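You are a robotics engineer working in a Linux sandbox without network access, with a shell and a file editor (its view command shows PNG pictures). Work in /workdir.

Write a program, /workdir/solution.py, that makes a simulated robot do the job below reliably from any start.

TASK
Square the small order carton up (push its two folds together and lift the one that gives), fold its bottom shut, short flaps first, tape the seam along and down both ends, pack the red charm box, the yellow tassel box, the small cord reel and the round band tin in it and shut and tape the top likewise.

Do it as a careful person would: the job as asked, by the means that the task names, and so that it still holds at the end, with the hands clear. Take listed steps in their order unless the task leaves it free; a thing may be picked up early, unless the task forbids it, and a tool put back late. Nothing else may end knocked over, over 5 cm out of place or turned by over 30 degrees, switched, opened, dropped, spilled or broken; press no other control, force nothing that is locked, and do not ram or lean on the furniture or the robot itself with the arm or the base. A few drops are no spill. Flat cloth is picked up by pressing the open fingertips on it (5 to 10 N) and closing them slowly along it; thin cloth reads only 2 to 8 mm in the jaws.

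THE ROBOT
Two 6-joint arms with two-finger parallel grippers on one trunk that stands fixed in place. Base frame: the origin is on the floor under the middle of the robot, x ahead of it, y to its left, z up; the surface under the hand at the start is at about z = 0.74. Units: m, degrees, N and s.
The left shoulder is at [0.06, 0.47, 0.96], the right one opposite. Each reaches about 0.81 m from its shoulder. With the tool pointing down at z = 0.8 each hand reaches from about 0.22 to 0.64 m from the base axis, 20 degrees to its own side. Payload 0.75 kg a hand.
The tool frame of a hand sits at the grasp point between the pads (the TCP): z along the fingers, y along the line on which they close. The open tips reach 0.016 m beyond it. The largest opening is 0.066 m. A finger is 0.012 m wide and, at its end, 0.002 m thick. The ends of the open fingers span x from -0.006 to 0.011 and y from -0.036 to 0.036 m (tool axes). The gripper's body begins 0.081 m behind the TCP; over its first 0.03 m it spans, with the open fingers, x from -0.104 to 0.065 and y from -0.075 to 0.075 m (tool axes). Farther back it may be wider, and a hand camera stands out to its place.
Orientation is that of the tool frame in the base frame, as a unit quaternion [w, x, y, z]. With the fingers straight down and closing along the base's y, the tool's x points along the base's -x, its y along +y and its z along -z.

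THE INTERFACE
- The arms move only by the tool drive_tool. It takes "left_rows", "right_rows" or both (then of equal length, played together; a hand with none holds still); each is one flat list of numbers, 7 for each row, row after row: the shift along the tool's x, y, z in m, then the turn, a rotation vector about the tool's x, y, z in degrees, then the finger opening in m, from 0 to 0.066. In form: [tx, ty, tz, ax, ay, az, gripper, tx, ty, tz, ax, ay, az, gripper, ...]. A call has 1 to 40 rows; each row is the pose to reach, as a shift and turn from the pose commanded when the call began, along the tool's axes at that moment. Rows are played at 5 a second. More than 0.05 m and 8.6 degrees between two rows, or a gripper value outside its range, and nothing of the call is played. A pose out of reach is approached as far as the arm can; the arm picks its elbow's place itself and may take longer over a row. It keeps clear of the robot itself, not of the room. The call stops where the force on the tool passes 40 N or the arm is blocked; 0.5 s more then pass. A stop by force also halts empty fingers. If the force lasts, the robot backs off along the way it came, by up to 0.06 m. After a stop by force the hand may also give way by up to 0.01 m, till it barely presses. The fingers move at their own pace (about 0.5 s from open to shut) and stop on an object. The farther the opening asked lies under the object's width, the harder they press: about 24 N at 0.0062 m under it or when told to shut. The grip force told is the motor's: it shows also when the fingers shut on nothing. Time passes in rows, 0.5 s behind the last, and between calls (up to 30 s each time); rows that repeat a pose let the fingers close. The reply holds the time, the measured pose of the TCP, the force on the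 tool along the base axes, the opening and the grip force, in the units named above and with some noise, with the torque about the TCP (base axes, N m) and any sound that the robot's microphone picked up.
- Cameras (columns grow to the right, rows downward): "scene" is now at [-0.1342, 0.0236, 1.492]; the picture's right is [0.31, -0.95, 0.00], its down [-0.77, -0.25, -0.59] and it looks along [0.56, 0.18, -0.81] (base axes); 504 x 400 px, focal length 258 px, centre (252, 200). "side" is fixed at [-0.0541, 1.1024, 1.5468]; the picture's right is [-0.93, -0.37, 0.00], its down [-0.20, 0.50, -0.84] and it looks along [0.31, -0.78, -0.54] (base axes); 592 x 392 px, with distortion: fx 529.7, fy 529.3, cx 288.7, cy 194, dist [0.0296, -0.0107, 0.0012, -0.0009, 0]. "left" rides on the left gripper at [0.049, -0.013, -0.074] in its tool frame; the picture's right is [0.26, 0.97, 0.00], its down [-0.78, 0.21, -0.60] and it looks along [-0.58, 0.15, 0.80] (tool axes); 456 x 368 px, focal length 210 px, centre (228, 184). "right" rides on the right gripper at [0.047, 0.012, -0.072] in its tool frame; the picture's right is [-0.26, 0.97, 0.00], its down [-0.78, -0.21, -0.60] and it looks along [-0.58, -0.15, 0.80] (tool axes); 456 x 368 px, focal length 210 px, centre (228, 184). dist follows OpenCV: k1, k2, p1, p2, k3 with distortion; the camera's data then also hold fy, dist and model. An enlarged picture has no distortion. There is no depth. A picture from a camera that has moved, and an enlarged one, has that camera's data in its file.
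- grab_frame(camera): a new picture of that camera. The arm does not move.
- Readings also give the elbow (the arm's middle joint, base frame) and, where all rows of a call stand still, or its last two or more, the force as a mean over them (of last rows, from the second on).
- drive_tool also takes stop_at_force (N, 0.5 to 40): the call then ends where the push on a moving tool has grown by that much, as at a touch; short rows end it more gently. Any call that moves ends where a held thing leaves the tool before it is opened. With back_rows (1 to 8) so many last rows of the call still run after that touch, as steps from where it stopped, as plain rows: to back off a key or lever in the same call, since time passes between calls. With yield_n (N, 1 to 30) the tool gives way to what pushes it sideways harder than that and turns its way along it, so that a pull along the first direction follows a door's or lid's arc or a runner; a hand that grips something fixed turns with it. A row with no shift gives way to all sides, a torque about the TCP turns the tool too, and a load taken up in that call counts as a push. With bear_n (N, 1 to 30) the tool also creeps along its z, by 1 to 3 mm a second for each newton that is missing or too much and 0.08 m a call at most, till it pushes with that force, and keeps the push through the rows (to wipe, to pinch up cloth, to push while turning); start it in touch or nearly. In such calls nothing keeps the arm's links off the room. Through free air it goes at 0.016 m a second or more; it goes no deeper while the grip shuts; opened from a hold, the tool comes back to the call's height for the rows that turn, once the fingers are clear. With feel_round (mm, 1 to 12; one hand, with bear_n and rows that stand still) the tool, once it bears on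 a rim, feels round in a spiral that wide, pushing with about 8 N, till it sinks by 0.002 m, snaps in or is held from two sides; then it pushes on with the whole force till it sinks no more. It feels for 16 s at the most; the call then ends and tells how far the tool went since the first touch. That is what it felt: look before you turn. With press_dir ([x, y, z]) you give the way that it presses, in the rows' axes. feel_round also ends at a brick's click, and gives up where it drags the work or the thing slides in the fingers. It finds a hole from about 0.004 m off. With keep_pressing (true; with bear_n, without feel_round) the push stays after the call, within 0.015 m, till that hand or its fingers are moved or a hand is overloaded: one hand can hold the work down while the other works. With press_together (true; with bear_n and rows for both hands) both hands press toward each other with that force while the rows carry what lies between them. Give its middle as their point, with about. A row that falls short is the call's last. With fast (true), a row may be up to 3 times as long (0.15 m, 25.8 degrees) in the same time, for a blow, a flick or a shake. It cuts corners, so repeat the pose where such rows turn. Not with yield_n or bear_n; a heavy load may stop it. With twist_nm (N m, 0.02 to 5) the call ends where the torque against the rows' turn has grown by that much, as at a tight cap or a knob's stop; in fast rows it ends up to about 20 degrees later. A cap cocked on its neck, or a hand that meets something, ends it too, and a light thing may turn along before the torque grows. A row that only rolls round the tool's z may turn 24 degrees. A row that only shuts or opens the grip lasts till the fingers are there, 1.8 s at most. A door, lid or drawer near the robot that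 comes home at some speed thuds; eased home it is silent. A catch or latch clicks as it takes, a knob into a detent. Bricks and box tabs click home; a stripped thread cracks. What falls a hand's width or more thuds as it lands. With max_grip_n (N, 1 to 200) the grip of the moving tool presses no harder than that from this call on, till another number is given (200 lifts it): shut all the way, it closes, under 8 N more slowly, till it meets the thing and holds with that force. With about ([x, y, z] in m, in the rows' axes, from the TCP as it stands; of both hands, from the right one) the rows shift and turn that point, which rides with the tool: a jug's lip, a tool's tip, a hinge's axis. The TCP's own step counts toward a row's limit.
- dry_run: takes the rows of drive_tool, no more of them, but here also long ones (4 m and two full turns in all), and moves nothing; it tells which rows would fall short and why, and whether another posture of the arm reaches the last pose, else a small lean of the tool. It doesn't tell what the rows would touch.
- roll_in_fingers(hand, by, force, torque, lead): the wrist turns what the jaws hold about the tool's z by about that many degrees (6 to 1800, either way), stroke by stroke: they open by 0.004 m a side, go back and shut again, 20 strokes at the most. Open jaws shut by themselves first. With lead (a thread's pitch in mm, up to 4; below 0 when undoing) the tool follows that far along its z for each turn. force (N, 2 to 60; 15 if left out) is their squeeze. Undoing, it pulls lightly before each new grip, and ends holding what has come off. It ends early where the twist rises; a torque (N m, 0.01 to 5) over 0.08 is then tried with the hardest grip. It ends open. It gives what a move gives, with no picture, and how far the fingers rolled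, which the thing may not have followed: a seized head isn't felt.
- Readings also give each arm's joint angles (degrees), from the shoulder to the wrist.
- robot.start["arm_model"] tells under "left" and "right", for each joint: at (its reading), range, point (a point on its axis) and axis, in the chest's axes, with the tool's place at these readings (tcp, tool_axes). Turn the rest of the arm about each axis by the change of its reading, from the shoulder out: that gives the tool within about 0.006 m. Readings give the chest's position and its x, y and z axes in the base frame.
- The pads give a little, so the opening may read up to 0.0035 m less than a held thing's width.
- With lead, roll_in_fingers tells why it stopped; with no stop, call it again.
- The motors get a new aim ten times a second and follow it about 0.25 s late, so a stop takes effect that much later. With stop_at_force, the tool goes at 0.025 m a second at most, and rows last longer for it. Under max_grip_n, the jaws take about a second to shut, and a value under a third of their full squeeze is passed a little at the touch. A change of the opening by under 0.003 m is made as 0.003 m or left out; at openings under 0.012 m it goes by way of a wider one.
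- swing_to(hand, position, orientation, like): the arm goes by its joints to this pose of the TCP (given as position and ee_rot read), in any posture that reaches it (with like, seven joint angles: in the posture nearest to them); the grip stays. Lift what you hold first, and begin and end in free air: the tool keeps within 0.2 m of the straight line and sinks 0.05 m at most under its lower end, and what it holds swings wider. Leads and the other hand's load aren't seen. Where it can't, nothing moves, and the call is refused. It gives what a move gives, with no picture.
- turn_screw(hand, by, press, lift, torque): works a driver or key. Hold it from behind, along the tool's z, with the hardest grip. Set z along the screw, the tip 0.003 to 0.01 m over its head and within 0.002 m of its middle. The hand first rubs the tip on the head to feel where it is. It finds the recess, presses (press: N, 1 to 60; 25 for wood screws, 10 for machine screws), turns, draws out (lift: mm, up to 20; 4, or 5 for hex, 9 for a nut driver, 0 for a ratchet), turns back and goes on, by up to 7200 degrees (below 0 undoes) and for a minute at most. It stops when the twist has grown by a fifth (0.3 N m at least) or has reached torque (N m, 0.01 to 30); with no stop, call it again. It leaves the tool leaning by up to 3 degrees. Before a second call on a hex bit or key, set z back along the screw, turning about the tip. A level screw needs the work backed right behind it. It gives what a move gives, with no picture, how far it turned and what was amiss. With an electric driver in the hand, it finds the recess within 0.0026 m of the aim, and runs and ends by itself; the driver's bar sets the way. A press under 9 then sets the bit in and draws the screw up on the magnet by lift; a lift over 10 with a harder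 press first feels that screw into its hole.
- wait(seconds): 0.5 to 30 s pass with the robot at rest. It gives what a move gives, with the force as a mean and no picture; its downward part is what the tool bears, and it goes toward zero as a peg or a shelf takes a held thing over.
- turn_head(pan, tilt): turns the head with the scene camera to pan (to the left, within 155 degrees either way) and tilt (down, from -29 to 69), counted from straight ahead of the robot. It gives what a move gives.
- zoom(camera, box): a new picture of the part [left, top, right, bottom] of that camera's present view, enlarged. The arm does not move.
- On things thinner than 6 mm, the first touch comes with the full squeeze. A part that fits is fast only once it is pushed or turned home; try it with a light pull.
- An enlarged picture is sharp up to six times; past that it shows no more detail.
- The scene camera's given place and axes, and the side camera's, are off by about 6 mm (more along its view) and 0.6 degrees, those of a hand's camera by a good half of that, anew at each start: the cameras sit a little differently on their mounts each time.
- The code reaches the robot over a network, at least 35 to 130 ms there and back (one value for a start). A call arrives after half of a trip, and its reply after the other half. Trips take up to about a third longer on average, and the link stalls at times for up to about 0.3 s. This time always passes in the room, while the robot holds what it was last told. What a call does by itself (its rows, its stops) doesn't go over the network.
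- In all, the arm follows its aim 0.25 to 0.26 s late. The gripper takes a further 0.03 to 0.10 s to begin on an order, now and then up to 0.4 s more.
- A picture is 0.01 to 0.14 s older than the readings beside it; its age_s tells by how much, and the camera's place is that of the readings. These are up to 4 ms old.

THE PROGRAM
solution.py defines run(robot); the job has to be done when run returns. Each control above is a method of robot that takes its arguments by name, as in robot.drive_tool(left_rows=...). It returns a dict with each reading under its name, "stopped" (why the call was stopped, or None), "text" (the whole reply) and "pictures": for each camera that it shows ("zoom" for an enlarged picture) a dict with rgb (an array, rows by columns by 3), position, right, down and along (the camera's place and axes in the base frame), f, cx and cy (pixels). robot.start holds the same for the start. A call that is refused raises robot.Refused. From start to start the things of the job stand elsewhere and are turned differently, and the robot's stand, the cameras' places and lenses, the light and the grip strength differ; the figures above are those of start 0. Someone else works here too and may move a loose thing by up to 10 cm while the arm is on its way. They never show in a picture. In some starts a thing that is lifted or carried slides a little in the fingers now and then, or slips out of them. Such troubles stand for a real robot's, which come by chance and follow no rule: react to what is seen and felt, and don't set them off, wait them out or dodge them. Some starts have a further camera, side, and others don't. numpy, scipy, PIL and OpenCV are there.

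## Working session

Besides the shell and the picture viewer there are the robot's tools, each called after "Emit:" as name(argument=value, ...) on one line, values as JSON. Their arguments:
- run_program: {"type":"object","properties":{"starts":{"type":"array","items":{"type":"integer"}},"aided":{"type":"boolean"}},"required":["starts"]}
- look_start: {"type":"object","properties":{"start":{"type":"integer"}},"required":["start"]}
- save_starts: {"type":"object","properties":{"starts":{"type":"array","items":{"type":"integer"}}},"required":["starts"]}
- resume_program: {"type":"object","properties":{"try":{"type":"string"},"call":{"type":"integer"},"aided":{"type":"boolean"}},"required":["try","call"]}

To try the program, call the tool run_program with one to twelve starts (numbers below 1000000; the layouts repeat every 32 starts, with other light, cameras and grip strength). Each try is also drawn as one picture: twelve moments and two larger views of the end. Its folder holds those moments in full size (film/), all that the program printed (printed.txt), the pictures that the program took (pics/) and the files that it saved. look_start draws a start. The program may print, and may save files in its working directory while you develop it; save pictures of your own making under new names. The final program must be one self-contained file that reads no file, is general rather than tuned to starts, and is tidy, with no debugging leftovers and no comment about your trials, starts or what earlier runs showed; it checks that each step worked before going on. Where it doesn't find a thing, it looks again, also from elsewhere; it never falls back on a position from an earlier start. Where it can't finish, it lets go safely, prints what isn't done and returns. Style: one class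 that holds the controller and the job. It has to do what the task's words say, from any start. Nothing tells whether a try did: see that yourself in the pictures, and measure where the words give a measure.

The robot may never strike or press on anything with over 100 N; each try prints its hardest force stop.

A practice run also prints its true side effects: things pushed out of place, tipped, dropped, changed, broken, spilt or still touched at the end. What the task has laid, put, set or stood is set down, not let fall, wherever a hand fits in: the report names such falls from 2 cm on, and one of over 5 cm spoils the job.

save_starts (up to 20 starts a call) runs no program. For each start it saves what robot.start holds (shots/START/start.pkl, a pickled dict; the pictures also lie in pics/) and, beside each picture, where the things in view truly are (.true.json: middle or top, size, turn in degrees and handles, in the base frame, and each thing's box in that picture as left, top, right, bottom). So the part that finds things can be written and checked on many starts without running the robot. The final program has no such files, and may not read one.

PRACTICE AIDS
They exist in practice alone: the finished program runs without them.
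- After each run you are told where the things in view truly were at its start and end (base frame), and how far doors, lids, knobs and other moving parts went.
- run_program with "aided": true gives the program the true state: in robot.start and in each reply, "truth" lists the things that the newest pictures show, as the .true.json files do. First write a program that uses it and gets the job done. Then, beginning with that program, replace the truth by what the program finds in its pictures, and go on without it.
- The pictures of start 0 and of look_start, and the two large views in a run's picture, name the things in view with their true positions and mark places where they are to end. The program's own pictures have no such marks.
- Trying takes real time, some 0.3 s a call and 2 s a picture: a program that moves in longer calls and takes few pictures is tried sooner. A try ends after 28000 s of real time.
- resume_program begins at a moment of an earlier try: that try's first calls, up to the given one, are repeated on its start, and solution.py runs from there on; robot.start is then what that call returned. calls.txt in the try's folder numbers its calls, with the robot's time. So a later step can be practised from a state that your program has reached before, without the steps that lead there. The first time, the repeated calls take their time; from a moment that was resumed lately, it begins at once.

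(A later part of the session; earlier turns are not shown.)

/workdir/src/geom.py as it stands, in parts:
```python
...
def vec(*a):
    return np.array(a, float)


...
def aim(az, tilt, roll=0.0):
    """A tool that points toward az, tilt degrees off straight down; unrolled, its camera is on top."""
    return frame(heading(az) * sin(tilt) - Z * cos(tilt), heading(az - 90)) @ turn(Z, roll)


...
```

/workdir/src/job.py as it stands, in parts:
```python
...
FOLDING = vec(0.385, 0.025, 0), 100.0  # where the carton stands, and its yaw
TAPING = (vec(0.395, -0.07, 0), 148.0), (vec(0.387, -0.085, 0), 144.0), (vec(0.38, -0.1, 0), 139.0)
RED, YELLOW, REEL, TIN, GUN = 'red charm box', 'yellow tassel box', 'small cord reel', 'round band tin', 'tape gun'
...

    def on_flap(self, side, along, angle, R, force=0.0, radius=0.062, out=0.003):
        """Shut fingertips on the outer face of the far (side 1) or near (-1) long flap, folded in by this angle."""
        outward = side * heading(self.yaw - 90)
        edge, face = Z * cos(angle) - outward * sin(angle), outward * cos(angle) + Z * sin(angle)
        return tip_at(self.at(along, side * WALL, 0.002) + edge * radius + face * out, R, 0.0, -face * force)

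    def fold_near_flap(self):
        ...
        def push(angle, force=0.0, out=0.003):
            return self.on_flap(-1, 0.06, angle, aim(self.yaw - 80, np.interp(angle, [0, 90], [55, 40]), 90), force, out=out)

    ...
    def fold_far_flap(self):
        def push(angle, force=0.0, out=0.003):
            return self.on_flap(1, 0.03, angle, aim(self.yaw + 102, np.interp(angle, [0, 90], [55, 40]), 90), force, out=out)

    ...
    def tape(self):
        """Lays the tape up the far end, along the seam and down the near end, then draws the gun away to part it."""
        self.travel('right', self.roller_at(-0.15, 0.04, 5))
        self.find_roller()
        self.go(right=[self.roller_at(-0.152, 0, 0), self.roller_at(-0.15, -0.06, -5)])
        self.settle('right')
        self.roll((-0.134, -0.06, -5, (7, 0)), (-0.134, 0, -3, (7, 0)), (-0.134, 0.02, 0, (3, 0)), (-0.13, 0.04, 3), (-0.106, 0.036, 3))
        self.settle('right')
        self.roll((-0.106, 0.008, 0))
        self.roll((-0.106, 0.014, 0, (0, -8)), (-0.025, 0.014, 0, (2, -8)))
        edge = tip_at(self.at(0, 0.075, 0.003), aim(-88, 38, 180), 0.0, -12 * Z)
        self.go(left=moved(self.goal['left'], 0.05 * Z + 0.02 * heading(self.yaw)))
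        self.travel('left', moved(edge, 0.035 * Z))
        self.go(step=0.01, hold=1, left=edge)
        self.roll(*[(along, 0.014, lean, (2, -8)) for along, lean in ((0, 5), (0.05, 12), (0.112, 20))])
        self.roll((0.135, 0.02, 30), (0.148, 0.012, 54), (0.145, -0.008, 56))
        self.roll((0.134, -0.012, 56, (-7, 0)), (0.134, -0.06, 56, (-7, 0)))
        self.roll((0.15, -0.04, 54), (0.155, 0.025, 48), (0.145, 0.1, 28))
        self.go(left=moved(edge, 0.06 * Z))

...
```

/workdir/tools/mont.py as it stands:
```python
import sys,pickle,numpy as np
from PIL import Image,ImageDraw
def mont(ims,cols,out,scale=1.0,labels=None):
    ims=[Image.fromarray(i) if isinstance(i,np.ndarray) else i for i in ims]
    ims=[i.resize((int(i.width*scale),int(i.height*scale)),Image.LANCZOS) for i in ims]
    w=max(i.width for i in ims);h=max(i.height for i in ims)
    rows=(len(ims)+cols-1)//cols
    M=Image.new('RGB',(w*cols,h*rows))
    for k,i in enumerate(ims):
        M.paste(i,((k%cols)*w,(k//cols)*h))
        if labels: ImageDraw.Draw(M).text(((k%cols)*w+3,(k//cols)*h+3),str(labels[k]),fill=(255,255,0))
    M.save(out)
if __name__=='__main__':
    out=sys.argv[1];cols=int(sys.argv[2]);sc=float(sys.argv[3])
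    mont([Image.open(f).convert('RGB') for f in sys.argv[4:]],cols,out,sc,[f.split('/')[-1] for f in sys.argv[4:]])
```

```bash
cd /workdir && cat dev/aided.py && cat mka.sh && cat tools/sum.py && cat tools/rect.py && cat tools/pics.py; ls runs | tail -20; nproc; free -g
```

```text
import time, pickle, json, os, traceback
LAY = pickle.load(open('/workdir/dev/layouts.pkl', 'rb')); BACK = pickle.load(open('/workdir/dev/back.pkl', 'rb'))
def _f(v, k=1000): return ','.join('%.0f' % (x * k) for x in np.ravel(v))

class Dev(Job):
    def __init__(self, robot):
        self.calls = 0; self.T = {}; self.seen = {}; self.out = open('log.txt', 'w', buffering=1); self.sounds = []
        super().__init__(robot); self.take(robot.start)
    def say(self, *a): print(*a, file=self.out)
    def take(self, r):
        self.seen = {t['name'].replace('small order carton ', ''): t for t in r.get('truth') or []}; self.T.update(self.seen)
    def call(self, name, **kw):
        r = super().call(name, **kw); self.calls += 1
        if r.get('pictures'): self.take(r)
        for l in r['text'].split('\n'):
            if 'heard' in l: self.sounds.append(l.split('heard:')[-1].strip()[:30])
            elif name == 'drive_tool' and not r.get('stopped') and not l.startswith(('t:', 'left_', 'right_', 'chest', 'head', 'left joints', 'right joints', 'stops so far')): self.say('   TEXT', self.calls, l[:130])
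        if r.get('stopped'):
            self.say('   STOP', self.calls, str(r['stopped'])[:100])
            if 'limit' in str(r['stopped']):
                self.hard = getattr(self, 'hard', 0) + 1
                if self.hard > 1: self.hard = -99; raise Trouble('dev: force stops')
        return r
    def peek(self, P=None, half=.3):
        if not hasattr(self, 'view'): self.view = {k: v for k, v in self.call('grab_frame', camera='scene')['pictures']['scene'].items() if k != 'rgb'}
        p = self.view; d = (self.centre if P is None else vec(*P)) - p['position']; z = d @ p['along']
        u, v = p['cx'] + p['f'] * (d @ p['right']) / z, p['cy'] + p['f'] * (d @ p['down']) / z
        h = min(half * p['f'] / z, 252); k = 400 / 504; u = np.clip(u, h, 504 - h); v = np.clip(v, h * k, 400 - h * k)
        return self.call('zoom', camera='scene', box=[int(round(x)) for x in (u - h, v - h * k, u + h, v + h * k)])['pictures']['zoom']
    def true_carton(self):
        T = self.T
        if self.stance == 'flat':
            a, b = vec(*T['left wall']['centre']), vec(*T['back wall']['centre'])
            return vec(*((.17 * a + .24 * b) / .41)[:2], TABLE), azimuth(a - b)
        if 'small order carton' not in self.seen: self.say('   no front wall'); return self.centre, self.yaw
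        f = T['small order carton']; yaw = self.yaw + wrap(f['yaw'] - self.yaw, 180)
        if self.stance == 'lying': return vec(*f['centre'][:2], .8285), yaw
        return vec(*f['centre'][:2], RIM[self.stance]) + heading(yaw - 90) * .085 * (1 if self.stance == 'bottom' else -1), yaw
    def state(self):
        s = ''
        if 'left wall' in self.seen: s += 'wall%.0f' % self.seen['left wall']['now']
        if self.stance in RIM:
            for n, t in self.seen.items():
                if n.endswith(self.stance + ' flap'):
                    d = vec(*t['pivot']) - self.centre; a, b = d @ heading(self.yaw), d @ heading(self.yaw - 90)
                    s += ' ' + ({'left': 'L', 'right': 'R'}.get(n.split()[0]) or ('F' if b > 0 else 'N')) + '%.0f' % t['now']
        f = self.seen.get('small order carton')
        if f and self.stance != 'flat':
            c, yaw = self.true_carton(); d = c - self.centre
            s += ' d(%s) yaw%.0f z%.0f t%s' % (_f([d @ heading(self.yaw), d @ heading(self.yaw - 90)]), yaw, f['centre'][2] * 1000, f.get('tilt'))
        return s
    def note(self, tag, *a):
        self.peek(self.things[a[0]][0] if a and isinstance(a[0], str) and a[0] in self.things else self.things[GUN][0] if tag == 'gun gripped' else None)
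        s = f'[{self.calls}|{self.now["t"]:.0f}] {tag} ' + ' '.join(x.split()[-2] if isinstance(x, str) else str(np.round(x, 3).tolist()).replace(' ', '') for x in a) + ':'
        for h in HANDS:
            if norm(self.goal[h].p - vec(0.33, 0.4 * SIDE[h], 1.12)) > .01: s += f' {h[0].upper()} e({_f(self.pose(h)[0] - self.goal[h].p)}) F({_f(self.force(h), 1)}) g{self.width(h) * 1000:.0f}'
        if a and isinstance(a[0], str) and a[0] in self.seen:
            t = self.seen[a[0]]; h = 'left' if 'box' in a[0] else 'right'; s += f' item-tcp({_f((vec(*t["centre"]) - self.pose(h)[0]) @ self.pose(h)[1])}) t{t.get("tilt")}'
        elif tag == 'roll':
            t = self.seen.get('red tape gun'); p, R = self.pose('right'); G = R @ GUN_TOOL.T; r = p - G @ self.gun_tcp - self.centre; A = np.array([heading(self.yaw), heading(self.yaw - 90), Z])
            s = f'[{self.calls}] roll {a[0]} read({_f(A @ r)}) F({_f(A @ self.force("right"), 1)}) g{self.width("right") * 1000:.1f}' + (f' gun({_f((vec(*t["centre"]) - (p - G @ (GUN_TCP + ROLLER))) @ G)}) t{t["tilt"]}/{np.degrees(np.arccos(G[2, 2])):.0f}' if t else '') + ' | ' + self.state()
        else: s += ' | ' + self.state()
        self.say(s, *dict.fromkeys(self.sounds)); self.sounds = []
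    fine = False
    def both(self, ways, **kw):
        if not self.fine or len(ways) < 2: return super().both(ways, **kw)
        for w in ways: super().both([w], **kw); self.note('.')
    def survey(self):
        self.call('turn_head', pan=0, tilt=50); self.park(*HANDS); self.peek([.42, 0, .74], .62)
        self.centre, self.yaw = self.true_carton()
        for n in (RED, YELLOW, REEL, TIN, GUN): self.truth(n)
        k = min(LAY, key=lambda k: sum(norm(vec(*LAY[k][0][n]['centre']) - self.things[n][0]) for n in (RED, YELLOW, REEL, TIN)))
        self.leaflet = block((BACK[k] + .015, self.centre[1] - .22, .7), (1, self.centre[1] + .25, 1.05))
    def truth(self, n):
        t = self.T['red ' + n if n == GUN else n]; self.things[n] = vec(*t['centre']), t['yaw']
    def find(self, name, hand=None):
        old = self.things[name][0]; self.peek(old, .25); self.truth(name)
        if norm(old - self.things[name][0]) > .004: self.say('   moved', name, _f(self.things[name][0] - old))
    def find_carton(self):
        self.peek(); self.say(f'[{self.calls}]   carton', self.state()); self.centre, self.yaw = self.true_carton()
    def find_roller(self):
        self.gun_tcp = GUN_TCP - .008 * Y; self.peek(); t = self.seen.get('red tape gun'); p, R = self.pose('right'); G = R @ GUN_TOOL.T
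        if t: self.say('   gun centre off', _f((vec(*t['centre']) - (p - G @ (GUN_TCP + ROLLER))) @ G), t['yaw'], t['tilt'], 'read tilt %.0f' % np.degrees(np.arccos(G[2, 2])))
    def inside(self):
        self.peek(half=.2); s = ''
        for n in (YELLOW, RED, TIN, REEL):
            if n not in self.things and n in self.seen:
                t = self.seen[n]; d = vec(*t['centre']) - self.centre
                s += ' %s(%s) y%.0f t%s' % (n.split()[-2], _f([d @ heading(self.yaw), d @ heading(self.yaw - 90), d[2]]), wrap(t['yaw'] - self.yaw, 180), t.get('tilt'))
        self.say('   inside', s, self.state())
    def run(self):
        first, last = 0, LAST
        if self.robot.start['t'] > 0:
            first = RESUME[1]; self.__dict__.update(pickle.load(open(f'/workdir/runs/{RESUME[0]}/st{first}.pkl', 'rb'))); self.goal = {h: Way(*w) for h, w in self.goal.items()}
        for i, (what, step) in list(enumerate(self.plan()))[first:last]:
            d = {k: v for k, v in self.__dict__.items() if k not in ('robot', 'now', 'out')}; d['goal'] = {h: tuple(w) for h, w in self.goal.items()}
            pickle.dump(d, open(f'st{i}.pkl', 'wb')); self.say(f'## {i} {what} @{self.calls}')
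            try: step()
            except Exception as e:
                self.say('FAILED', repr(e), [f'{f.name}:{f.lineno}' for f in traceback.extract_tb(e.__traceback__)][1:]); self.note('end'); return
            if what.startswith('pack'): self.inside()

def run(robot):
    Dev(robot).run()
#!/bin/bash
# mka.sh LAST [run step]: aided build
cd /workdir; python3 - "$@" <<'P'
import sys,os
a=sys.argv[1:]
see=open('src/see.py').read() if os.path.exists('src/see.py') and os.environ.get('SEE') else ''
s=open('src/geom.py').read()+open('src/job.py').read().replace('#CTRL','\n'+open('src/ctrl.py').read()).replace('#SEE',see)
s+=f'\n\nLAST={a[0]}; RESUME={(a[1],int(a[2])) if len(a)>1 else None}\n'+open('dev/aided.py').read()
open('solution.py','w').write(s)
P
python3 -m py_compile solution.py
"""sum.py [regex-from]: short digest of the last run's logs"""
import sys,glob,re
N=sorted(glob.glob('/workdir/runs/*'))[-1].split('/')[-1].split('_')[0]
for d in sorted(glob.glob(f'/workdir/runs/{N}_*')):
    try: L=open(d+'/log.txt').read().split('\n')
    except OSError: print(d,'no log'); continue
    out=[]; step=''; last=''
    for i,l in enumerate(L):
        if l.startswith('##'): step=l.split()[1]+l.split()[-1]; continue
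        m=re.match(r'\[\d+\]   carton (.*)',l)
        if m:
            s=re.sub(r' z(876|792|742) t(90|0)$','',m[1]); s=re.sub(r' [LRNF]-?[012]\b','',s)
            out.append(f'{step}:{s}')
        elif 'STOP' in l and 'held thing' not in l or 'TEXT' in l or 'FAILED' in l or l.startswith('!'): out.append('\n  '+step+' '+l.strip()[:170]+'\n ')
        elif ' roll ' in l:
            g=re.search(r'gun\(([^)]*)\)',l); bad=g and max(abs(int(x)) for x in g[1].split(','))>7
            out.append(('GUN'+g[1] if bad else '')+'~'+''.join(x[0] for x in re.findall('rip|snap',l)))
        elif 'inside' in l: last=l.split('wall')[0].strip()
    print(d.split('/')[-1],' '.join(out),'\n ',last)
import json,numpy as np,cv2
from PIL import Image
def loadpic(f):
    p={k:(np.array(v) if isinstance(v,list) else v) for k,v in json.load(open(f.replace('.png','.json'))).items()}
    p['rgb']=np.array(Image.open(f).convert('RGB'));return p
def project(pic, P):
    d = np.asarray(P, float) - pic['position']; z = d @ pic['along']
    return np.stack([pic['cx'] + pic['f'] * (d @ pic['right']) / z, pic['cy'] + pic['f'] * (d @ pic['down']) / z], -1)
def rect(p,O,u,v,ur,vr,res,grid=0.02):
    U,V=np.meshgrid(np.arange(*ur,res),np.arange(vr[1],vr[0],-res))
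    q=project(p,np.array(O)+U[...,None]*u+V[...,None]*v).astype(np.float32)-0.5
    im=cv2.remap(p['rgb'],q[...,0],q[...,1],cv2.INTER_CUBIC)
    g=im.copy()
    for a in np.arange(np.ceil(ur[0]/grid),ur[1]/grid)*grid:
        x=int((a-ur[0])/res);cv2.line(g,(x,0),(x,im.shape[0]),(0,255,0),1);cv2.putText(im,'%d'%round(a*1000),(x,10),0,.35,(255,255,0))
    for a in np.arange(np.ceil(vr[0]/grid),vr[1]/grid)*grid:
        y=int((vr[1]-a)/res);cv2.line(g,(0,y),(im.shape[1],y),(0,255,0),1);cv2.putText(im,'%d'%round(a*1000),(0,y),0,.35,(255,255,0))
    return cv2.addWeighted(im,.8,g,.2,0)
"""pics.py run scale cols call [call..]: montage of the pictures taken at these calls"""
import sys,glob,os,subprocess
run=glob.glob(f'runs/{sys.argv[1]}*')[0]; calls=[l.split() for l in open(run+'/calls.txt')]
z=[int(c[0]) for c in calls if c[3] in('zoom','grab_frame')]
F=sorted(f for f in glob.glob(run+'/pics/*.png') if not f.split('/')[-1].startswith('000'))
zf=[f for f in F if 'zoom' in f]; zz=[int(c[0]) for c in calls if c[3]=='zoom'][-len(zf):]
subprocess.run(['python3','tools/mont.py','view/a.png',sys.argv[3],sys.argv[2]]+[zf[min(range(len(zz)),key=lambda i:abs(zz[i]-int(c)))] for c in sys.argv[4:]],check=True); print('ok')
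046_start8
047_start24
048_start24
049_start24
050_start0
050_start24
051_start0
052_start24
053_start0
054_start0
055_start0
056_start0
057_start0
058_start0
059_start0
060_start0
061_start24
061_start3
061_start7
062_start24
2
               total        used        free      shared  buff/cache   available
Mem:               3           0           3           0           0           3
Swap:              0           0           0
```

```bash
cd /workdir && cat tools/offline.py && python3 - <<'P'
import re
s=open('src/job.py').read()
s=s.replace("TAPING = (vec(0.395, -0.07, 0), 148.0), (vec(0.387, -0.085, 0), 144.0), (vec(0.38, -0.1, 0), 139.0)",
 "TAPING = (vec(0.385, -0.085, 0), 148.0), (vec(0.38, -0.095, 0), 144.0), (vec(0.375, -0.1, 0), 139.0)")
s=s.replace("force=0.0, radius=0.062, out=0.003):\n        \"\"\"Shut fingertips on the outer","force=0.0, radius=0.066, out=0.003):\n        \"\"\"Shut fingertips on the outer")
s=s.replace("aim(self.yaw - 80, np.interp(angle, [0, 90], [55, 40]), 90)","aim(self.yaw - 80, np.interp(angle, [0, 90], [70 if self.stance == 'bottom' else 55, 38]), 90)")
s=s.replace("aim(self.yaw + 102, np.interp(angle, [0, 90], [55, 40]), 90)","aim(self.yaw + 102, np.interp(angle, [0, 90], [72, 38]), 90)")
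s=s.replace("(0.155, 0.025, 48), (0.145, 0.1, 28))","(0.155, 0.025, 48), (0.13, 0.1, 24))")
open('src/job.py','w').write(s)
P
python3 tools/offline.py 0 3 7 13 24 2>&1 | cut -c1-600
```

```text
"""kinematic check of the job on the saved layouts: offline.py [layouts]"""
import sys,pickle,inspect,re
src=open('src/geom.py').read()+open('src/job.py').read().replace('#CTRL','\n'+open('src/ctrl.py').read()).replace('#SEE','')
exec(src); exec(open('tools/chk.py').read())
LAY=pickle.load(open('dev/layouts.pkl','rb'))
STEPS=('square','stand_up','slide','turn_over','fold_short_flaps','fold_near_flap','fold_far_flap','hold_flaps_shut','flare_near_flap','take_gun','tape','return_gun','pack','pick','park','survey','make_room','move_aside')
ERR={}; BACK=pickle.load(open('dev/back.pkl','rb'))
ASIDE=[]
class R0:
    def __init__(s,st): s.start=dict(st)
class Off(Job):
    def __init__(s,k):
        s.T,st=LAY[k]; super().__init__(R0(st)); s.log={}; s.w={}; s.k=k
    def call(s,name,**kw): return s.now
    def note(s,*a):
        if a[0]=='aside': ASIDE.append('%d:%s%.0f'%(s.k,a[1].split()[-2][0],100*norm(a[2]-a[3]))+('!%.0f,%.0f'%tuple(vec(*s.free_room(a[1],a[3]))*1000) if min(s.free_room(a[1],a[3])-vec(.011,.029))<0 else ''))
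    def play(s,tracks,**kw):
        for h in tracks:
            g=s.goal[h]; x,y,z,w=Rotation.from_matrix(g.R).as_quat(); s.now[h+'_position']=g.p; s.now[h+'_ee_rot']=[w,x,y,z]; s.gap[h]=tracks[h][-1][2]; s.sent[h]=g[:2]
    def width(s,h):
        f=inspect.stack()[1].frame.f_locals
        return SIZE[f['name']][1] if 'name' in f else .02
    def command(s,h,before,q,strain):
        f=sys._getframe(); names=[]
        while f: names.append(f.f_code.co_name); f=f.f_back
        step=[n for n in names if n in STEPS][0]; tr='travel' in names
        s.log.setdefault((s.stance[0]+':'+step+('/t' if tr else ''),h),[]).append((q,s.gap[h],list(s.load[h]),dict(s.things),s.joints(OTHER[h])))
        return forward(h,q)
    def survey(s):
        a,b=vec(*s.T['left wall']['centre']),vec(*s.T['back wall']['centre']); s.centre=vec(*((.17*a+.24*b)/.41)[:2],TABLE); s.yaw=azimuth(a-b)
        for n in (RED,YELLOW,REEL,TIN): s.things[n]=vec(*s.T[n]['centre']),s.T[n]['yaw']
        g=s.T.get('red tape gun',{'centre':[s.centre[0]+.03,min(s.centre[1]-.39,-.33),.769],'yaw':(s.k*7)%19-8}); s.things[GUN]=vec(*g['centre']),g['yaw']; s.leaflet=block((BACK[s.k]+.015,s.centre[1]-.22,.7),(1,s.centre[1]+.25,1.05)); s.park(*HANDS)
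    def travel(s,h,way):
        try: super().travel(h,way)
        except Trouble as e:
            f=[x.function for x in inspect.stack() if x.function in STEPS][0]; ERR.setdefault((s.stance,f,str(e)),[]).append((s.k,posture(h,way.p,way.R).round().astype(int).tolist()))
            s.goal[h]=way; s.play({h:[(0,0,way.gap or 0)]})
    def touch_table(s,*a): return 0.0
    def find_carton(s): pass
    def find(s,*a): pass
    def find_roller(s): pass
FIX=dict(table=block((.1,-1,0),(1,1,.74)),plat=block((-.4,-1,0),(.18,1,.83)))
out={}
for k in [int(a) for a in sys.argv[1:]] or [k for k in range(32) if k!=27]:
    j=Off(k)
    try: j.run()
    except Trouble as e: print(k,'TROUBLE',e,[f.name for f in __import__('traceback').extract_tb(sys.exc_info()[2])][2:],j.stance)
    for (tag,h),rows in j.log.items():
        o=out.setdefault((tag,h),{})
        def put(key,v):
            if key not in o or v<o[key][0]: o[key]=(v,k)
        for q,gap,load,things,qo in rows[::2]+rows[-1:]:
            d=np.minimum(q-LOWEST,HIGHEST-q); put('q%d'%(d.argmin()+1),d.min()) if d.min()>=3 or not put('q%d'%(d.argmin()+1),d.min()) else 0; o.setdefault('_',{}).setdefault('q%d'%(d.argmin()+1),{})[round(d.min(),6),k]=q
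            p,R=forward(h,q)
            if not hasattr(j,'P'): j.P={g:np.vstack([v[::2] for n,v in parts(g,.05).items() if n!='fing']) for g in HANDS}
            C=p+j.P[h]@R.T; c,r=arm_shape(h,q,np.array(load+[[0,0,-.2,.035]]))
            for n,b in list(FIX.items())+[('leaf',j.leaflet)]+[(n.split()[-2][:4],(m,turn(Z,y),SIZE[n]/2)) for n,(m,y) in things.items()]:
                put(n,1000*min(box_distance(C,b).min(),(box_distance(c[0],b)-r)[(len(load) if n=='table' else 0):].min()))
print(*ASIDE)
for k,v in ERR.items(): print(k,len(v),v[:2])
for (tag,h),o in out.items():
    Q=o.pop('_'); bad=' '.join('%s=%.0f(%d)'%(n,v,k) +(str(Q[n][round(v,6),k].round().astype(int).tolist()).replace(' ','') if n[0]=='q' else '') for n,(v,k) in o.items() if v<(1 if n[0]=='q' else 12))
    if bad: print(tag,h[0],bad)
0:c24 0:b5 3:b12!14,26 7:b3 13:c3 13:b24 24:c8 24:t4
f:make_room r q5=-11(13)[12,13,134,4,1,-4] plat=9(0)
f:square l char=9(7)
b:tape/t r leaf=-4(13)
b:tape r leaf=-25(13)
b:turn_over l char=-9(7)
b:turn_over r tape=8(0)
t:pick r plat=9(0) tape=-6(13)
t:tape/t r leaf=-12(13)
t:tape r leaf=-25(13)
```

```bash
cd /workdir && grep '##' runs/061_start3/log.txt | head -8 | tr '\n' ' '; grep '##' runs/061_start24/log.txt | sed -n 5,9p| tr '\n' ' '; ./mka.sh 99 061_start3 5
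```

```text
## 0 find the things @0 ## 1 make room @5 ## 2 square the carton @20 ## 3 stand the carton up @45 ## 4 fold the short bottom flaps @61 ## 5 fold the near bottom flap @71 ## 6 turn the carton for taping the bottom @81 ## 7 fold the far bottom flap @95 ## 4 fold the short bottom flaps @76 ## 5 fold the near bottom flap @86 ## 6 turn the carton for taping the bottom @96 ## 7 fold the far bottom flap @109 ## 8 hold the bottom shut @116 
```

Emit:
resume_program(try="061_start3", call=71, aided=true)

```text
start 3: the program ran to its end; ended at 360 s after 110 calls; force stops 0; side effects: none; picture: runs/063_start3/film.png
truly, at the start (base frame, m): small order carton middle [0.482, 0.085, 0.742], turned -90.0 degrees; red charm box middle [0.385, 0.302, 0.758], turned 31.0 degrees; small order carton inside top [0.437, 0.085, 0.828], turned -90.0 degrees; yellow tassel box middle [0.58, 0.335, 0.756], turned -119.0 degrees; small cord reel middle [0.578, -0.247, 0.759], turned -15.0 degrees; round band tin middle [0.444, -0.256, 0.755], turned 23.0 degrees; small order carton back bottom flap middle [0.388, -0.085, 0.752], turned to 0.0 degrees (shut 90.0, open 0.0); small order carton back wall middle [0.482, -0.085, 0.752], turned to 178.0 degrees (shut 90.0, open 0.0); small order carton left bottom flap middle [0.392, 0.12, 0.749], turned to 0.0 degrees (shut 90.0, open 0.0); small order carton left wall middle [0.482, 0.12, 0.749], turned to 2.0 degrees (shut 90.0, open 0.0); small order carton front bottom flap middle [0.388, 0.085, 0.742], turned to 0.0 degrees (shut 90.0, open 0.0); small order carton left top flap middle [0.572, 0.12, 0.749], turned to 0.0 degrees (shut 90.0, open 0.0); small order carton back top flap middle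 [0.576, -0.085, 0.752], turned to 0.0 degrees (shut 90.0, open 0.0); small order carton front top flap middle [0.576, 0.085, 0.742], turned to 0.0 degrees (shut 90.0, open 0.0); red tape gun middle [0.511, -0.388, 0.769], turned 5.0 degrees; white yarn cone middle [0.757, 0.5, 0.807], turned 90.0 degrees
truly, at the end (base frame, m): small order carton middle [0.509, 0.038, 0.742], turned -82.0 degrees; red charm box middle [0.385, 0.302, 0.758], turned 31.0 degrees; small order carton inside top [0.465, 0.031, 0.828], turned -82.0 degrees; yellow tassel box middle [0.58, 0.335, 0.756], turned -119.0 degrees; small cord reel middle [0.578, -0.247, 0.759], turned -15.0 degrees; round band tin middle [0.353, -0.277, 0.755], turned 27.0 degrees; small order carton left bottom flap middle [0.45, 0.11, 0.83], turned to 88.6 degrees (shut 90.0, open 0.0); small order carton left wall middle [0.491, 0.16, 0.829], turned to 91.2 degrees (shut 90.0, open 0.0); small order carton right bottom flap middle [0.475, -0.045, 0.828], turned to 91.7 degrees (shut 90.0, open 0.0); small order carton right wall middle [0.527, -0.081, 0.829], turned to 91.2 degrees (shut 90.0, open 0.0); small order carton back bottom flap middle [0.433, 0.03, 0.881], turned to 52.5 degrees (shut 90.0, open 0.0); small order carton front bottom flap middle [0.423, 0.025, 0.764], turned to 31.2 degrees (shut 90.0, open 0.0); small order carton left top flap middle [0.58, 0.173, 0.829], turned to -0.0 degrees (shut 90.0, open 0.0); small order carton back wall middle [0.509, 0.041, 0.915], turned to 88.8 degrees (shut 90.0, open 0.0); small order carton right top flap middle [0.616, -0.068, 0.829], turned to 0.0 degrees (shut 90.0, open 0.0); small order carton back top flap middle [0.601, 0.055, 0.914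], turned to 1.6 degrees (shut 90.0, open 0.0)
truly, parts that move: small order carton back bottom flap turns from 90 (shut) to 0 (open) degrees: 0 at the start, -3 to 90.5 on the way, 52.5 at the end; small order carton back wall turns from 90 (shut) to 0 (open) degrees: 178 at the start, 45 to 178 on the way, 88.8 at the end; small order carton left bottom flap turns from 90 (shut) to 0 (open) degrees: 0 at the start, 0 to 151.6 on the way, 88.6 at the end; small order carton left wall turns from 90 (shut) to 0 (open) degrees: 2 at the start, 2 to 135 on the way, 91.2 at the end; small order carton front bottom flap turns from 90 (shut) to 0 (open) degrees: 0 at the start, -2.8 to 65.5 on the way, 31.2 at the end; small order carton left top flap turns from 90 (shut) to 0 (open) degrees: 0 at the start, 0 to 0 on the way, -0 at the end; small order carton back top flap turns from 90 (shut) to 0 (open) degrees: 0 at the start, -2.1 to 3.8 on the way, 1.6 at the end; small order carton front top flap turns from 90 (shut) to 0 (open) degrees: 0 at the start, -3.9 to 3.4 on the way, 1 at the end
```

```bash
cd /workdir && sed -n 1,60p runs/063_start3/log.txt | cut -c1-220
```

```text
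## 5 fold the near bottom flap @71
[75|146] held : L e(3,-0,0) F(4,-1,0) g50 R e(0,3,-0) F(-2,-1,-0) g0 | wall92 L100 N-1 F-1 R96 d(0,0) yaw94 z876 t90
[77|150] near down : L e(20,17,2) F(10,0,-2) g52 R e(-40,15,-4) F(-10,-6,8) g0 | wall88 L100 N1 F-1 R96 d(20,36) yaw103 z876 t89
[81]   carton wall88 N1 L96 F-1 R96 d(11,16) yaw101 z876 t90
## 6 turn the carton for taping the bottom @81
[88|181] clamped : L e(1,6,4) F(-5,20,7) g60 R e(5,-7,-1) F(-1,-16,3) g0 | wall90 L92 R96 N1 F-1 d(-1,7) yaw101 z876 t90
[90|183] carried : L e(7,9,4) F(-6,20,4) g60 R e(2,-6,-2) F(6,-10,1) g0 | wall92 L92 R96 N1 F-1 d(-94,-16) yaw100 z876 t90
[92|186] carried : L e(-4,-3,4) F(-10,10,-1) g59 R e(4,-7,-1) F(4,-7,1) g0 | wall88 L92 R96 N1 F-1 d(-91,-28) yaw150 z876 t90
[95]   carton wall88 R96 L92 N2 F-1 d(3,0) yaw150 z876 t90
## 7 fold the far bottom flap @95
[99|203] far down : L e(5,6,-3) F(-2,0,4) g0 R e(1,-1,2) F(-1,-0,0) g0 | wall89 F86 N1 L92 R96 d(-2,-1) yaw148 z876 t90
[102]   carton wall88 N1 F51 L92 R96 d(-3,-4) yaw148 z876 t90
## 8 hold the bottom shut @102
[108|229] tent : L e(-2,3,0) F(2,-1,10) g46 R e(-1,-1,2) F(1,1,-1) g0 | wall88 L92 N1 F90 R96 d(1,-0) yaw149 z877 t90
[109]   carton wall88 L92 N1 F90 R96 d(1,-0) yaw149 z877 t90
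## 9 take the tape gun @109
[118|239] gun gripped : L e(-2,3,0) F(1,-2,12) g46 R e(0,0,-1) F(-1,-2,6) g23 | wall89 L92 F90 N1 R96 d(0,0) yaw149 z876 t90
## 10 tape the bottom @119
   gun centre off -2,-3,0 -39.0 90 read tilt 89
[125] roll (-0.106, 0.036) read(-105,2,28) F(-3,5,-2) g21.9 gun(0,-3,0) t90/89 | wall89 L92 F90 N1 R96 d(1,-1) yaw149 z877 t90
[128] roll (-0.106, 0.008) read(-108,2,13) F(-1,0,-2) g21.9 gun(1,-3,1) t91/91 | wall89 L92 F90 N1 R96 d(0,0) yaw149 z876 t90
[130] roll (-0.025, 0.014) read(-16,-5,13) F(-1,3,2) g21.9 gun(2,-4,0) t90/90 | wall89 L93 F90 N1 R96 d(0,0) yaw149 z876 t90
[135] roll (0.112, 0.014) read(136,-12,2) F(-1,-3,-6) g21.9 gun(-0,-7,-1) t89/89 | wall89 F65 L92 R96 N1 d(0,-4) yaw149 z876 t90
[137] roll (0.145, -0.008) read(142,1,-10) F(1,1,-3) g21.9 gun(-2,-9,1) t93/91 | wall89 F64 L92 R96 N1 d(0,-4) yaw149 z876 t90
[139] roll (0.134, -0.06) read(116,4,-52) F(4,1,-2) g22.2 gun(-1,-9,1) t93/92 | wall90 F63 L92 R96 N1 d(-4,-5) yaw149 z876 t90
[141] roll (0.13, 0.1) read(134,-2,98) F(1,1,-5) g22.2 gun(-0,-9,-0) t91/90 | wall90 F63 L92 R96 N1 d(-4,-5) yaw149 z876 t90
## 11 put the tape gun back @142
## 12 turn the carton over @147
[154|317] clamped : L e(-5,2,-1) F(-12,11,2) g60 R e(5,-2,3) F(13,-3,0) g0 | wall88 R96 L92 F54 N1 d(2,-8) yaw149 z876 t89
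[156|319] carried : L e(-7,-1,-3) F(-8,5,3) g59 R e(4,-4,6) F(3,-8,-3) g0 | wall88 R96 L92 F54 N1 d(0,-8) yaw150 z877 t90
[158|322] carried : L e(-6,3,-3) F(-7,14,3) g59 R e(9,-10,2) F(7,-8,-2) g0 | wall88 R96 L92 F54 N1 d(2,-2) yaw102 z877 t90
[161]   carton wall88 R96 L92 F54 N1 d(1,-8) yaw101 z876 t90
[167|341] clamped : L e(-1,0,-2) F(-5,12,0) g59 R e(0,0,-1) F(2,-11,-0) g0 | wall88 R96 L92 F54 N1 d(3,-4) yaw105 z878 t90
[169|343] carried : L e(-3,-2,-3) F(-0,8,-2) g60 R e(-2,0,-5) F(5,-10,-3) g0 | wall88 R96 L92 F54 N1 d(4,-4) yaw105 z935 t90
[171|345] carried : L e(-2,-2,-3) F(1,7,-3) g60 R e(-2,1,-6) F(1,-8,-2) g0 | wall88 R96 L92 F54 d(100,12) yaw104 z970 t90
[173|349] carried : L e(-4,-1,1) F(-1,7,-1) g60 R e(0,2,-4) F(2,-8,-3) g0 | wall88 L92 R96 N53 d(92,82) yaw98 z870 t3
[175|354] carried : L e(-8,-7,-3) F(-4,8,0) g60 R e(4,-3,-5) F(6,-9,-3) g0 | wall88 L92 N52 F1 d(69,158) yaw93 z882 t56
[177|357] carried : L e(2,-5,7) F(-7,13,16) g60 R e(2,-1,-1) F(-1,-10,1) g0 | wall92 L89 N56 F66 d(83,194) yaw99 z788 t65
[180]   carton wall91 L-0 R0 F2 d(-2,40) yaw98 z742 t0
## 13 open the top wide @180
FAILED Trouble('the left hand cannot reach its place') ['flare_near_flap:626', 'approach:404', 'travel:318']
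[181|360] end : L e(-2,-5,-1) F(2,0,-2) g60 R e(-3,-0,-4) F(1,1,-2) g0 | wall91 L-0 R0 F2 d(0,0) yaw98 z742 t0
```

```bash
cd /workdir && ./mka.sh 6 061_start3 5 && echo "Dev.fine=True" >> solution.py
```

```text
(no output)
```

Emit:
resume_program(try="061_start3", call=71, aided=true)

```text
start 3: the program ran to its end; ended at 178 s after 29 calls; force stops 0; side effects: none; picture: runs/064_start3/film.png
truly, at the start (base frame, m): small order carton middle [0.482, 0.085, 0.742], turned -90.0 degrees; red charm box middle [0.385, 0.302, 0.758], turned 31.0 degrees; small order carton inside top [0.437, 0.085, 0.828], turned -90.0 degrees; yellow tassel box middle [0.58, 0.335, 0.756], turned -119.0 degrees; small cord reel middle [0.578, -0.247, 0.759], turned -15.0 degrees; round band tin middle [0.444, -0.256, 0.755], turned 23.0 degrees; small order carton back bottom flap middle [0.388, -0.085, 0.752], turned to 0.0 degrees (shut 90.0, open 0.0); small order carton back wall middle [0.482, -0.085, 0.752], turned to 178.0 degrees (shut 90.0, open 0.0); small order carton left bottom flap middle [0.392, 0.12, 0.749], turned to 0.0 degrees (shut 90.0, open 0.0); small order carton left wall middle [0.482, 0.12, 0.749], turned to 2.0 degrees (shut 90.0, open 0.0); small order carton front bottom flap middle [0.388, 0.085, 0.742], turned to 0.0 degrees (shut 90.0, open 0.0); small order carton left top flap middle [0.572, 0.12, 0.749], turned to 0.0 degrees (shut 90.0, open 0.0); small order carton back top flap middle [0.576, -0.085, 0.752], turned to 0.0 degrees (shut 90.0, open 0.0); small order carton front top flap middle [0.576, 0.085, 0.742], turned to 0.0 degrees (shut 90.0, open 0.0); red tape gun middle [0.511, -0.388, 0.769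], turned 5.0 degrees; white yarn cone middle [0.757, 0.5, 0.807], turned 90.0 degrees
truly, at the end (base frame, m): small order carton middle [0.319, 0.011, 0.876], turned -79.0 degrees; red charm box middle [0.385, 0.302, 0.758], turned 31.0 degrees; small order carton inside top [0.404, 0.027, 0.921], turned -79.0 degrees; yellow tassel box middle [0.58, 0.335, 0.756], turned -119.0 degrees; small cord reel middle [0.578, -0.247, 0.759], turned -15.0 degrees; round band tin middle [0.353, -0.277, 0.755], turned 27.0 degrees; small order carton front bottom flap middle [0.32, 0.011, 0.97], turned to 1.4 degrees (shut 90.0, open 0.0); small order carton left bottom flap middle [0.388, 0.101, 0.918], turned to 96.6 degrees (shut 90.0, open 0.0); small order carton back bottom flap middle [0.491, 0.038, 0.97], turned to -0.9 degrees (shut 90.0, open 0.0); small order carton left wall middle [0.382, 0.144, 0.876], turned to 87.7 degrees (shut 90.0, open 0.0); small order carton right bottom flap middle [0.421, -0.053, 0.919], turned to 96.1 degrees (shut 90.0, open 0.0); small order carton back wall middle [0.491, 0.037, 0.876], turned to 92.3 degrees (shut 90.0, open 0.0); small order carton front top flap middle [0.32, 0.011, 0.783], turned to 1.1 degrees (shut 90.0, open 0.0); small order carton left top flap middle [0.382, 0.144, 0.787], turned to -0.0 degrees (shut 90.0, open 0.0); small order carton right wall middle [0.428, -0.095, 0.876], turned to 87.7 degrees (shut 90.0, open 0.0); small order carton back top flap middle [0.49, 0.037, 0.783], turned to 1.1 degrees (shut 90.0, open 0.0)
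truly, parts that move: small order carton back bottom flap turns from 90 (shut) to 0 (open) degrees: 0 at the start, -1.4 to 0 on the way, -0.9 at the end; small order carton back wall turns from 90 (shut) to 0 (open) degrees: 178 at the start, 88.1 to 178 on the way, 92.3 at the end; small order carton left bottom flap turns from 90 (shut) to 0 (open) degrees: 0 at the start, 0 to 104.2 on the way, 96.6 at the end; small order carton left wall turns from 90 (shut) to 0 (open) degrees: 2 at the start, 2 to 91.9 on the way, 87.7 at the end; small order carton front bottom flap turns from 90 (shut) to 0 (open) degrees: 0 at the start, -1.3 to 12.6 on the way, 1.4 at the end; small order carton left top flap turns from 90 (shut) to 0 (open) degrees: 0 at the start, 0 to 0 on the way, -0 at the end; small order carton back top flap turns from 90 (shut) to 0 (open) degrees: 0 at the start, -1.2 to 2 on the way, 1.1 at the end; small order carton front top flap turns from 90 (shut) to 0 (open) degrees: 0 at the start, -3.5 to 1.5 on the way, 1.1 at the end
```

```bash
cd /workdir && cut -c1-200 runs/064_start3/log.txt; python3 tools/pics.py 064 0.9 3 75 79 83 85 87 91
```

```text
## 5 fold the near bottom flap @71
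[75|146] held : L e(3,-0,0) F(3,-2,0) g50 R e(1,2,0) F(0,-2,1) g0 | wall92 L100 N-1 F-1 R96 d(0,0) yaw94 z876 t90
[77|148] . : L e(-6,-4,-2) F(4,-0,-0) g51 R e(10,-4,1) F(-2,-2,1) g0 | wall88 N5 L102 F-1 R96 d(5,-0) yaw97 z877 t90
[79|150] . : L e(-6,-4,-1) F(5,-0,-1) g51 R e(1,-3,-6) F(-6,-0,-2) g0 | wall88 N9 L102 F-1 R96 d(6,2) yaw98 z876 t90
[81|151] . : L e(-3,-2,-1) F(8,-2,0) g52 R e(-5,0,-4) F(-6,-4,1) g0 | wall88 L102 N11 F-1 R96 d(4,6) yaw100 z878 t90
[83|152] . : L e(-0,1,-1) F(7,-0,1) g52 R e(-11,1,-4) F(-7,-4,1) g0 | wall88 L103 N13 F-1 R96 d(4,11) yaw101 z882 t91
[85|153] . : L e(5,5,0) F(8,-0,-1) g52 R e(-17,3,-5) F(-8,-4,1) g0 | wall88 L104 N13 F-1 R96 d(6,17) yaw103 z887 t92
[87|155] . : L e(7,7,0) F(7,-0,1) g52 R e(-27,8,-6) F(-8,-5,3) g0 | wall88 L104 N12 F-1 R96 d(7,20) yaw102 z888 t92
[89|156] . : L e(13,13,1) F(9,0,-2) g52 R e(-32,10,-9) F(-9,-4,2) g0 | wall88 L102 N8 F-1 R96 d(19,26) yaw101 z878 t90
[91|157] . : L e(15,14,1) F(9,-1,-2) g52 R e(-37,13,-9) F(-10,-3,2) g0 | wall88 L101 N7 F-1 R96 d(20,28) yaw101 z876 t89
[93|159] . : L e(16,14,1) F(9,1,-2) g52 R e(-42,15,-10) F(-10,-4,2) g0 | wall88 L101 N3 F-1 R96 d(21,29) yaw101 z876 t89
[95|160] . : L e(17,15,1) F(7,0,-3) g52 R e(-43,14,-4) F(-10,-6,7) g0 | wall88 L101 N1 F-1 R96 d(21,30) yaw101 z876 t89
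[96|160] near down : L e(17,15,1) F(7,0,-3) g52 R e(-43,14,-4) F(-10,-6,7) g0 | wall88 L101 N1 F-1 R96 d(21,30) yaw101 z876 t89
[100]   carton wall88 N1 L97 F-1 R96 d(12,17) yaw101 z876 t90
ok
```

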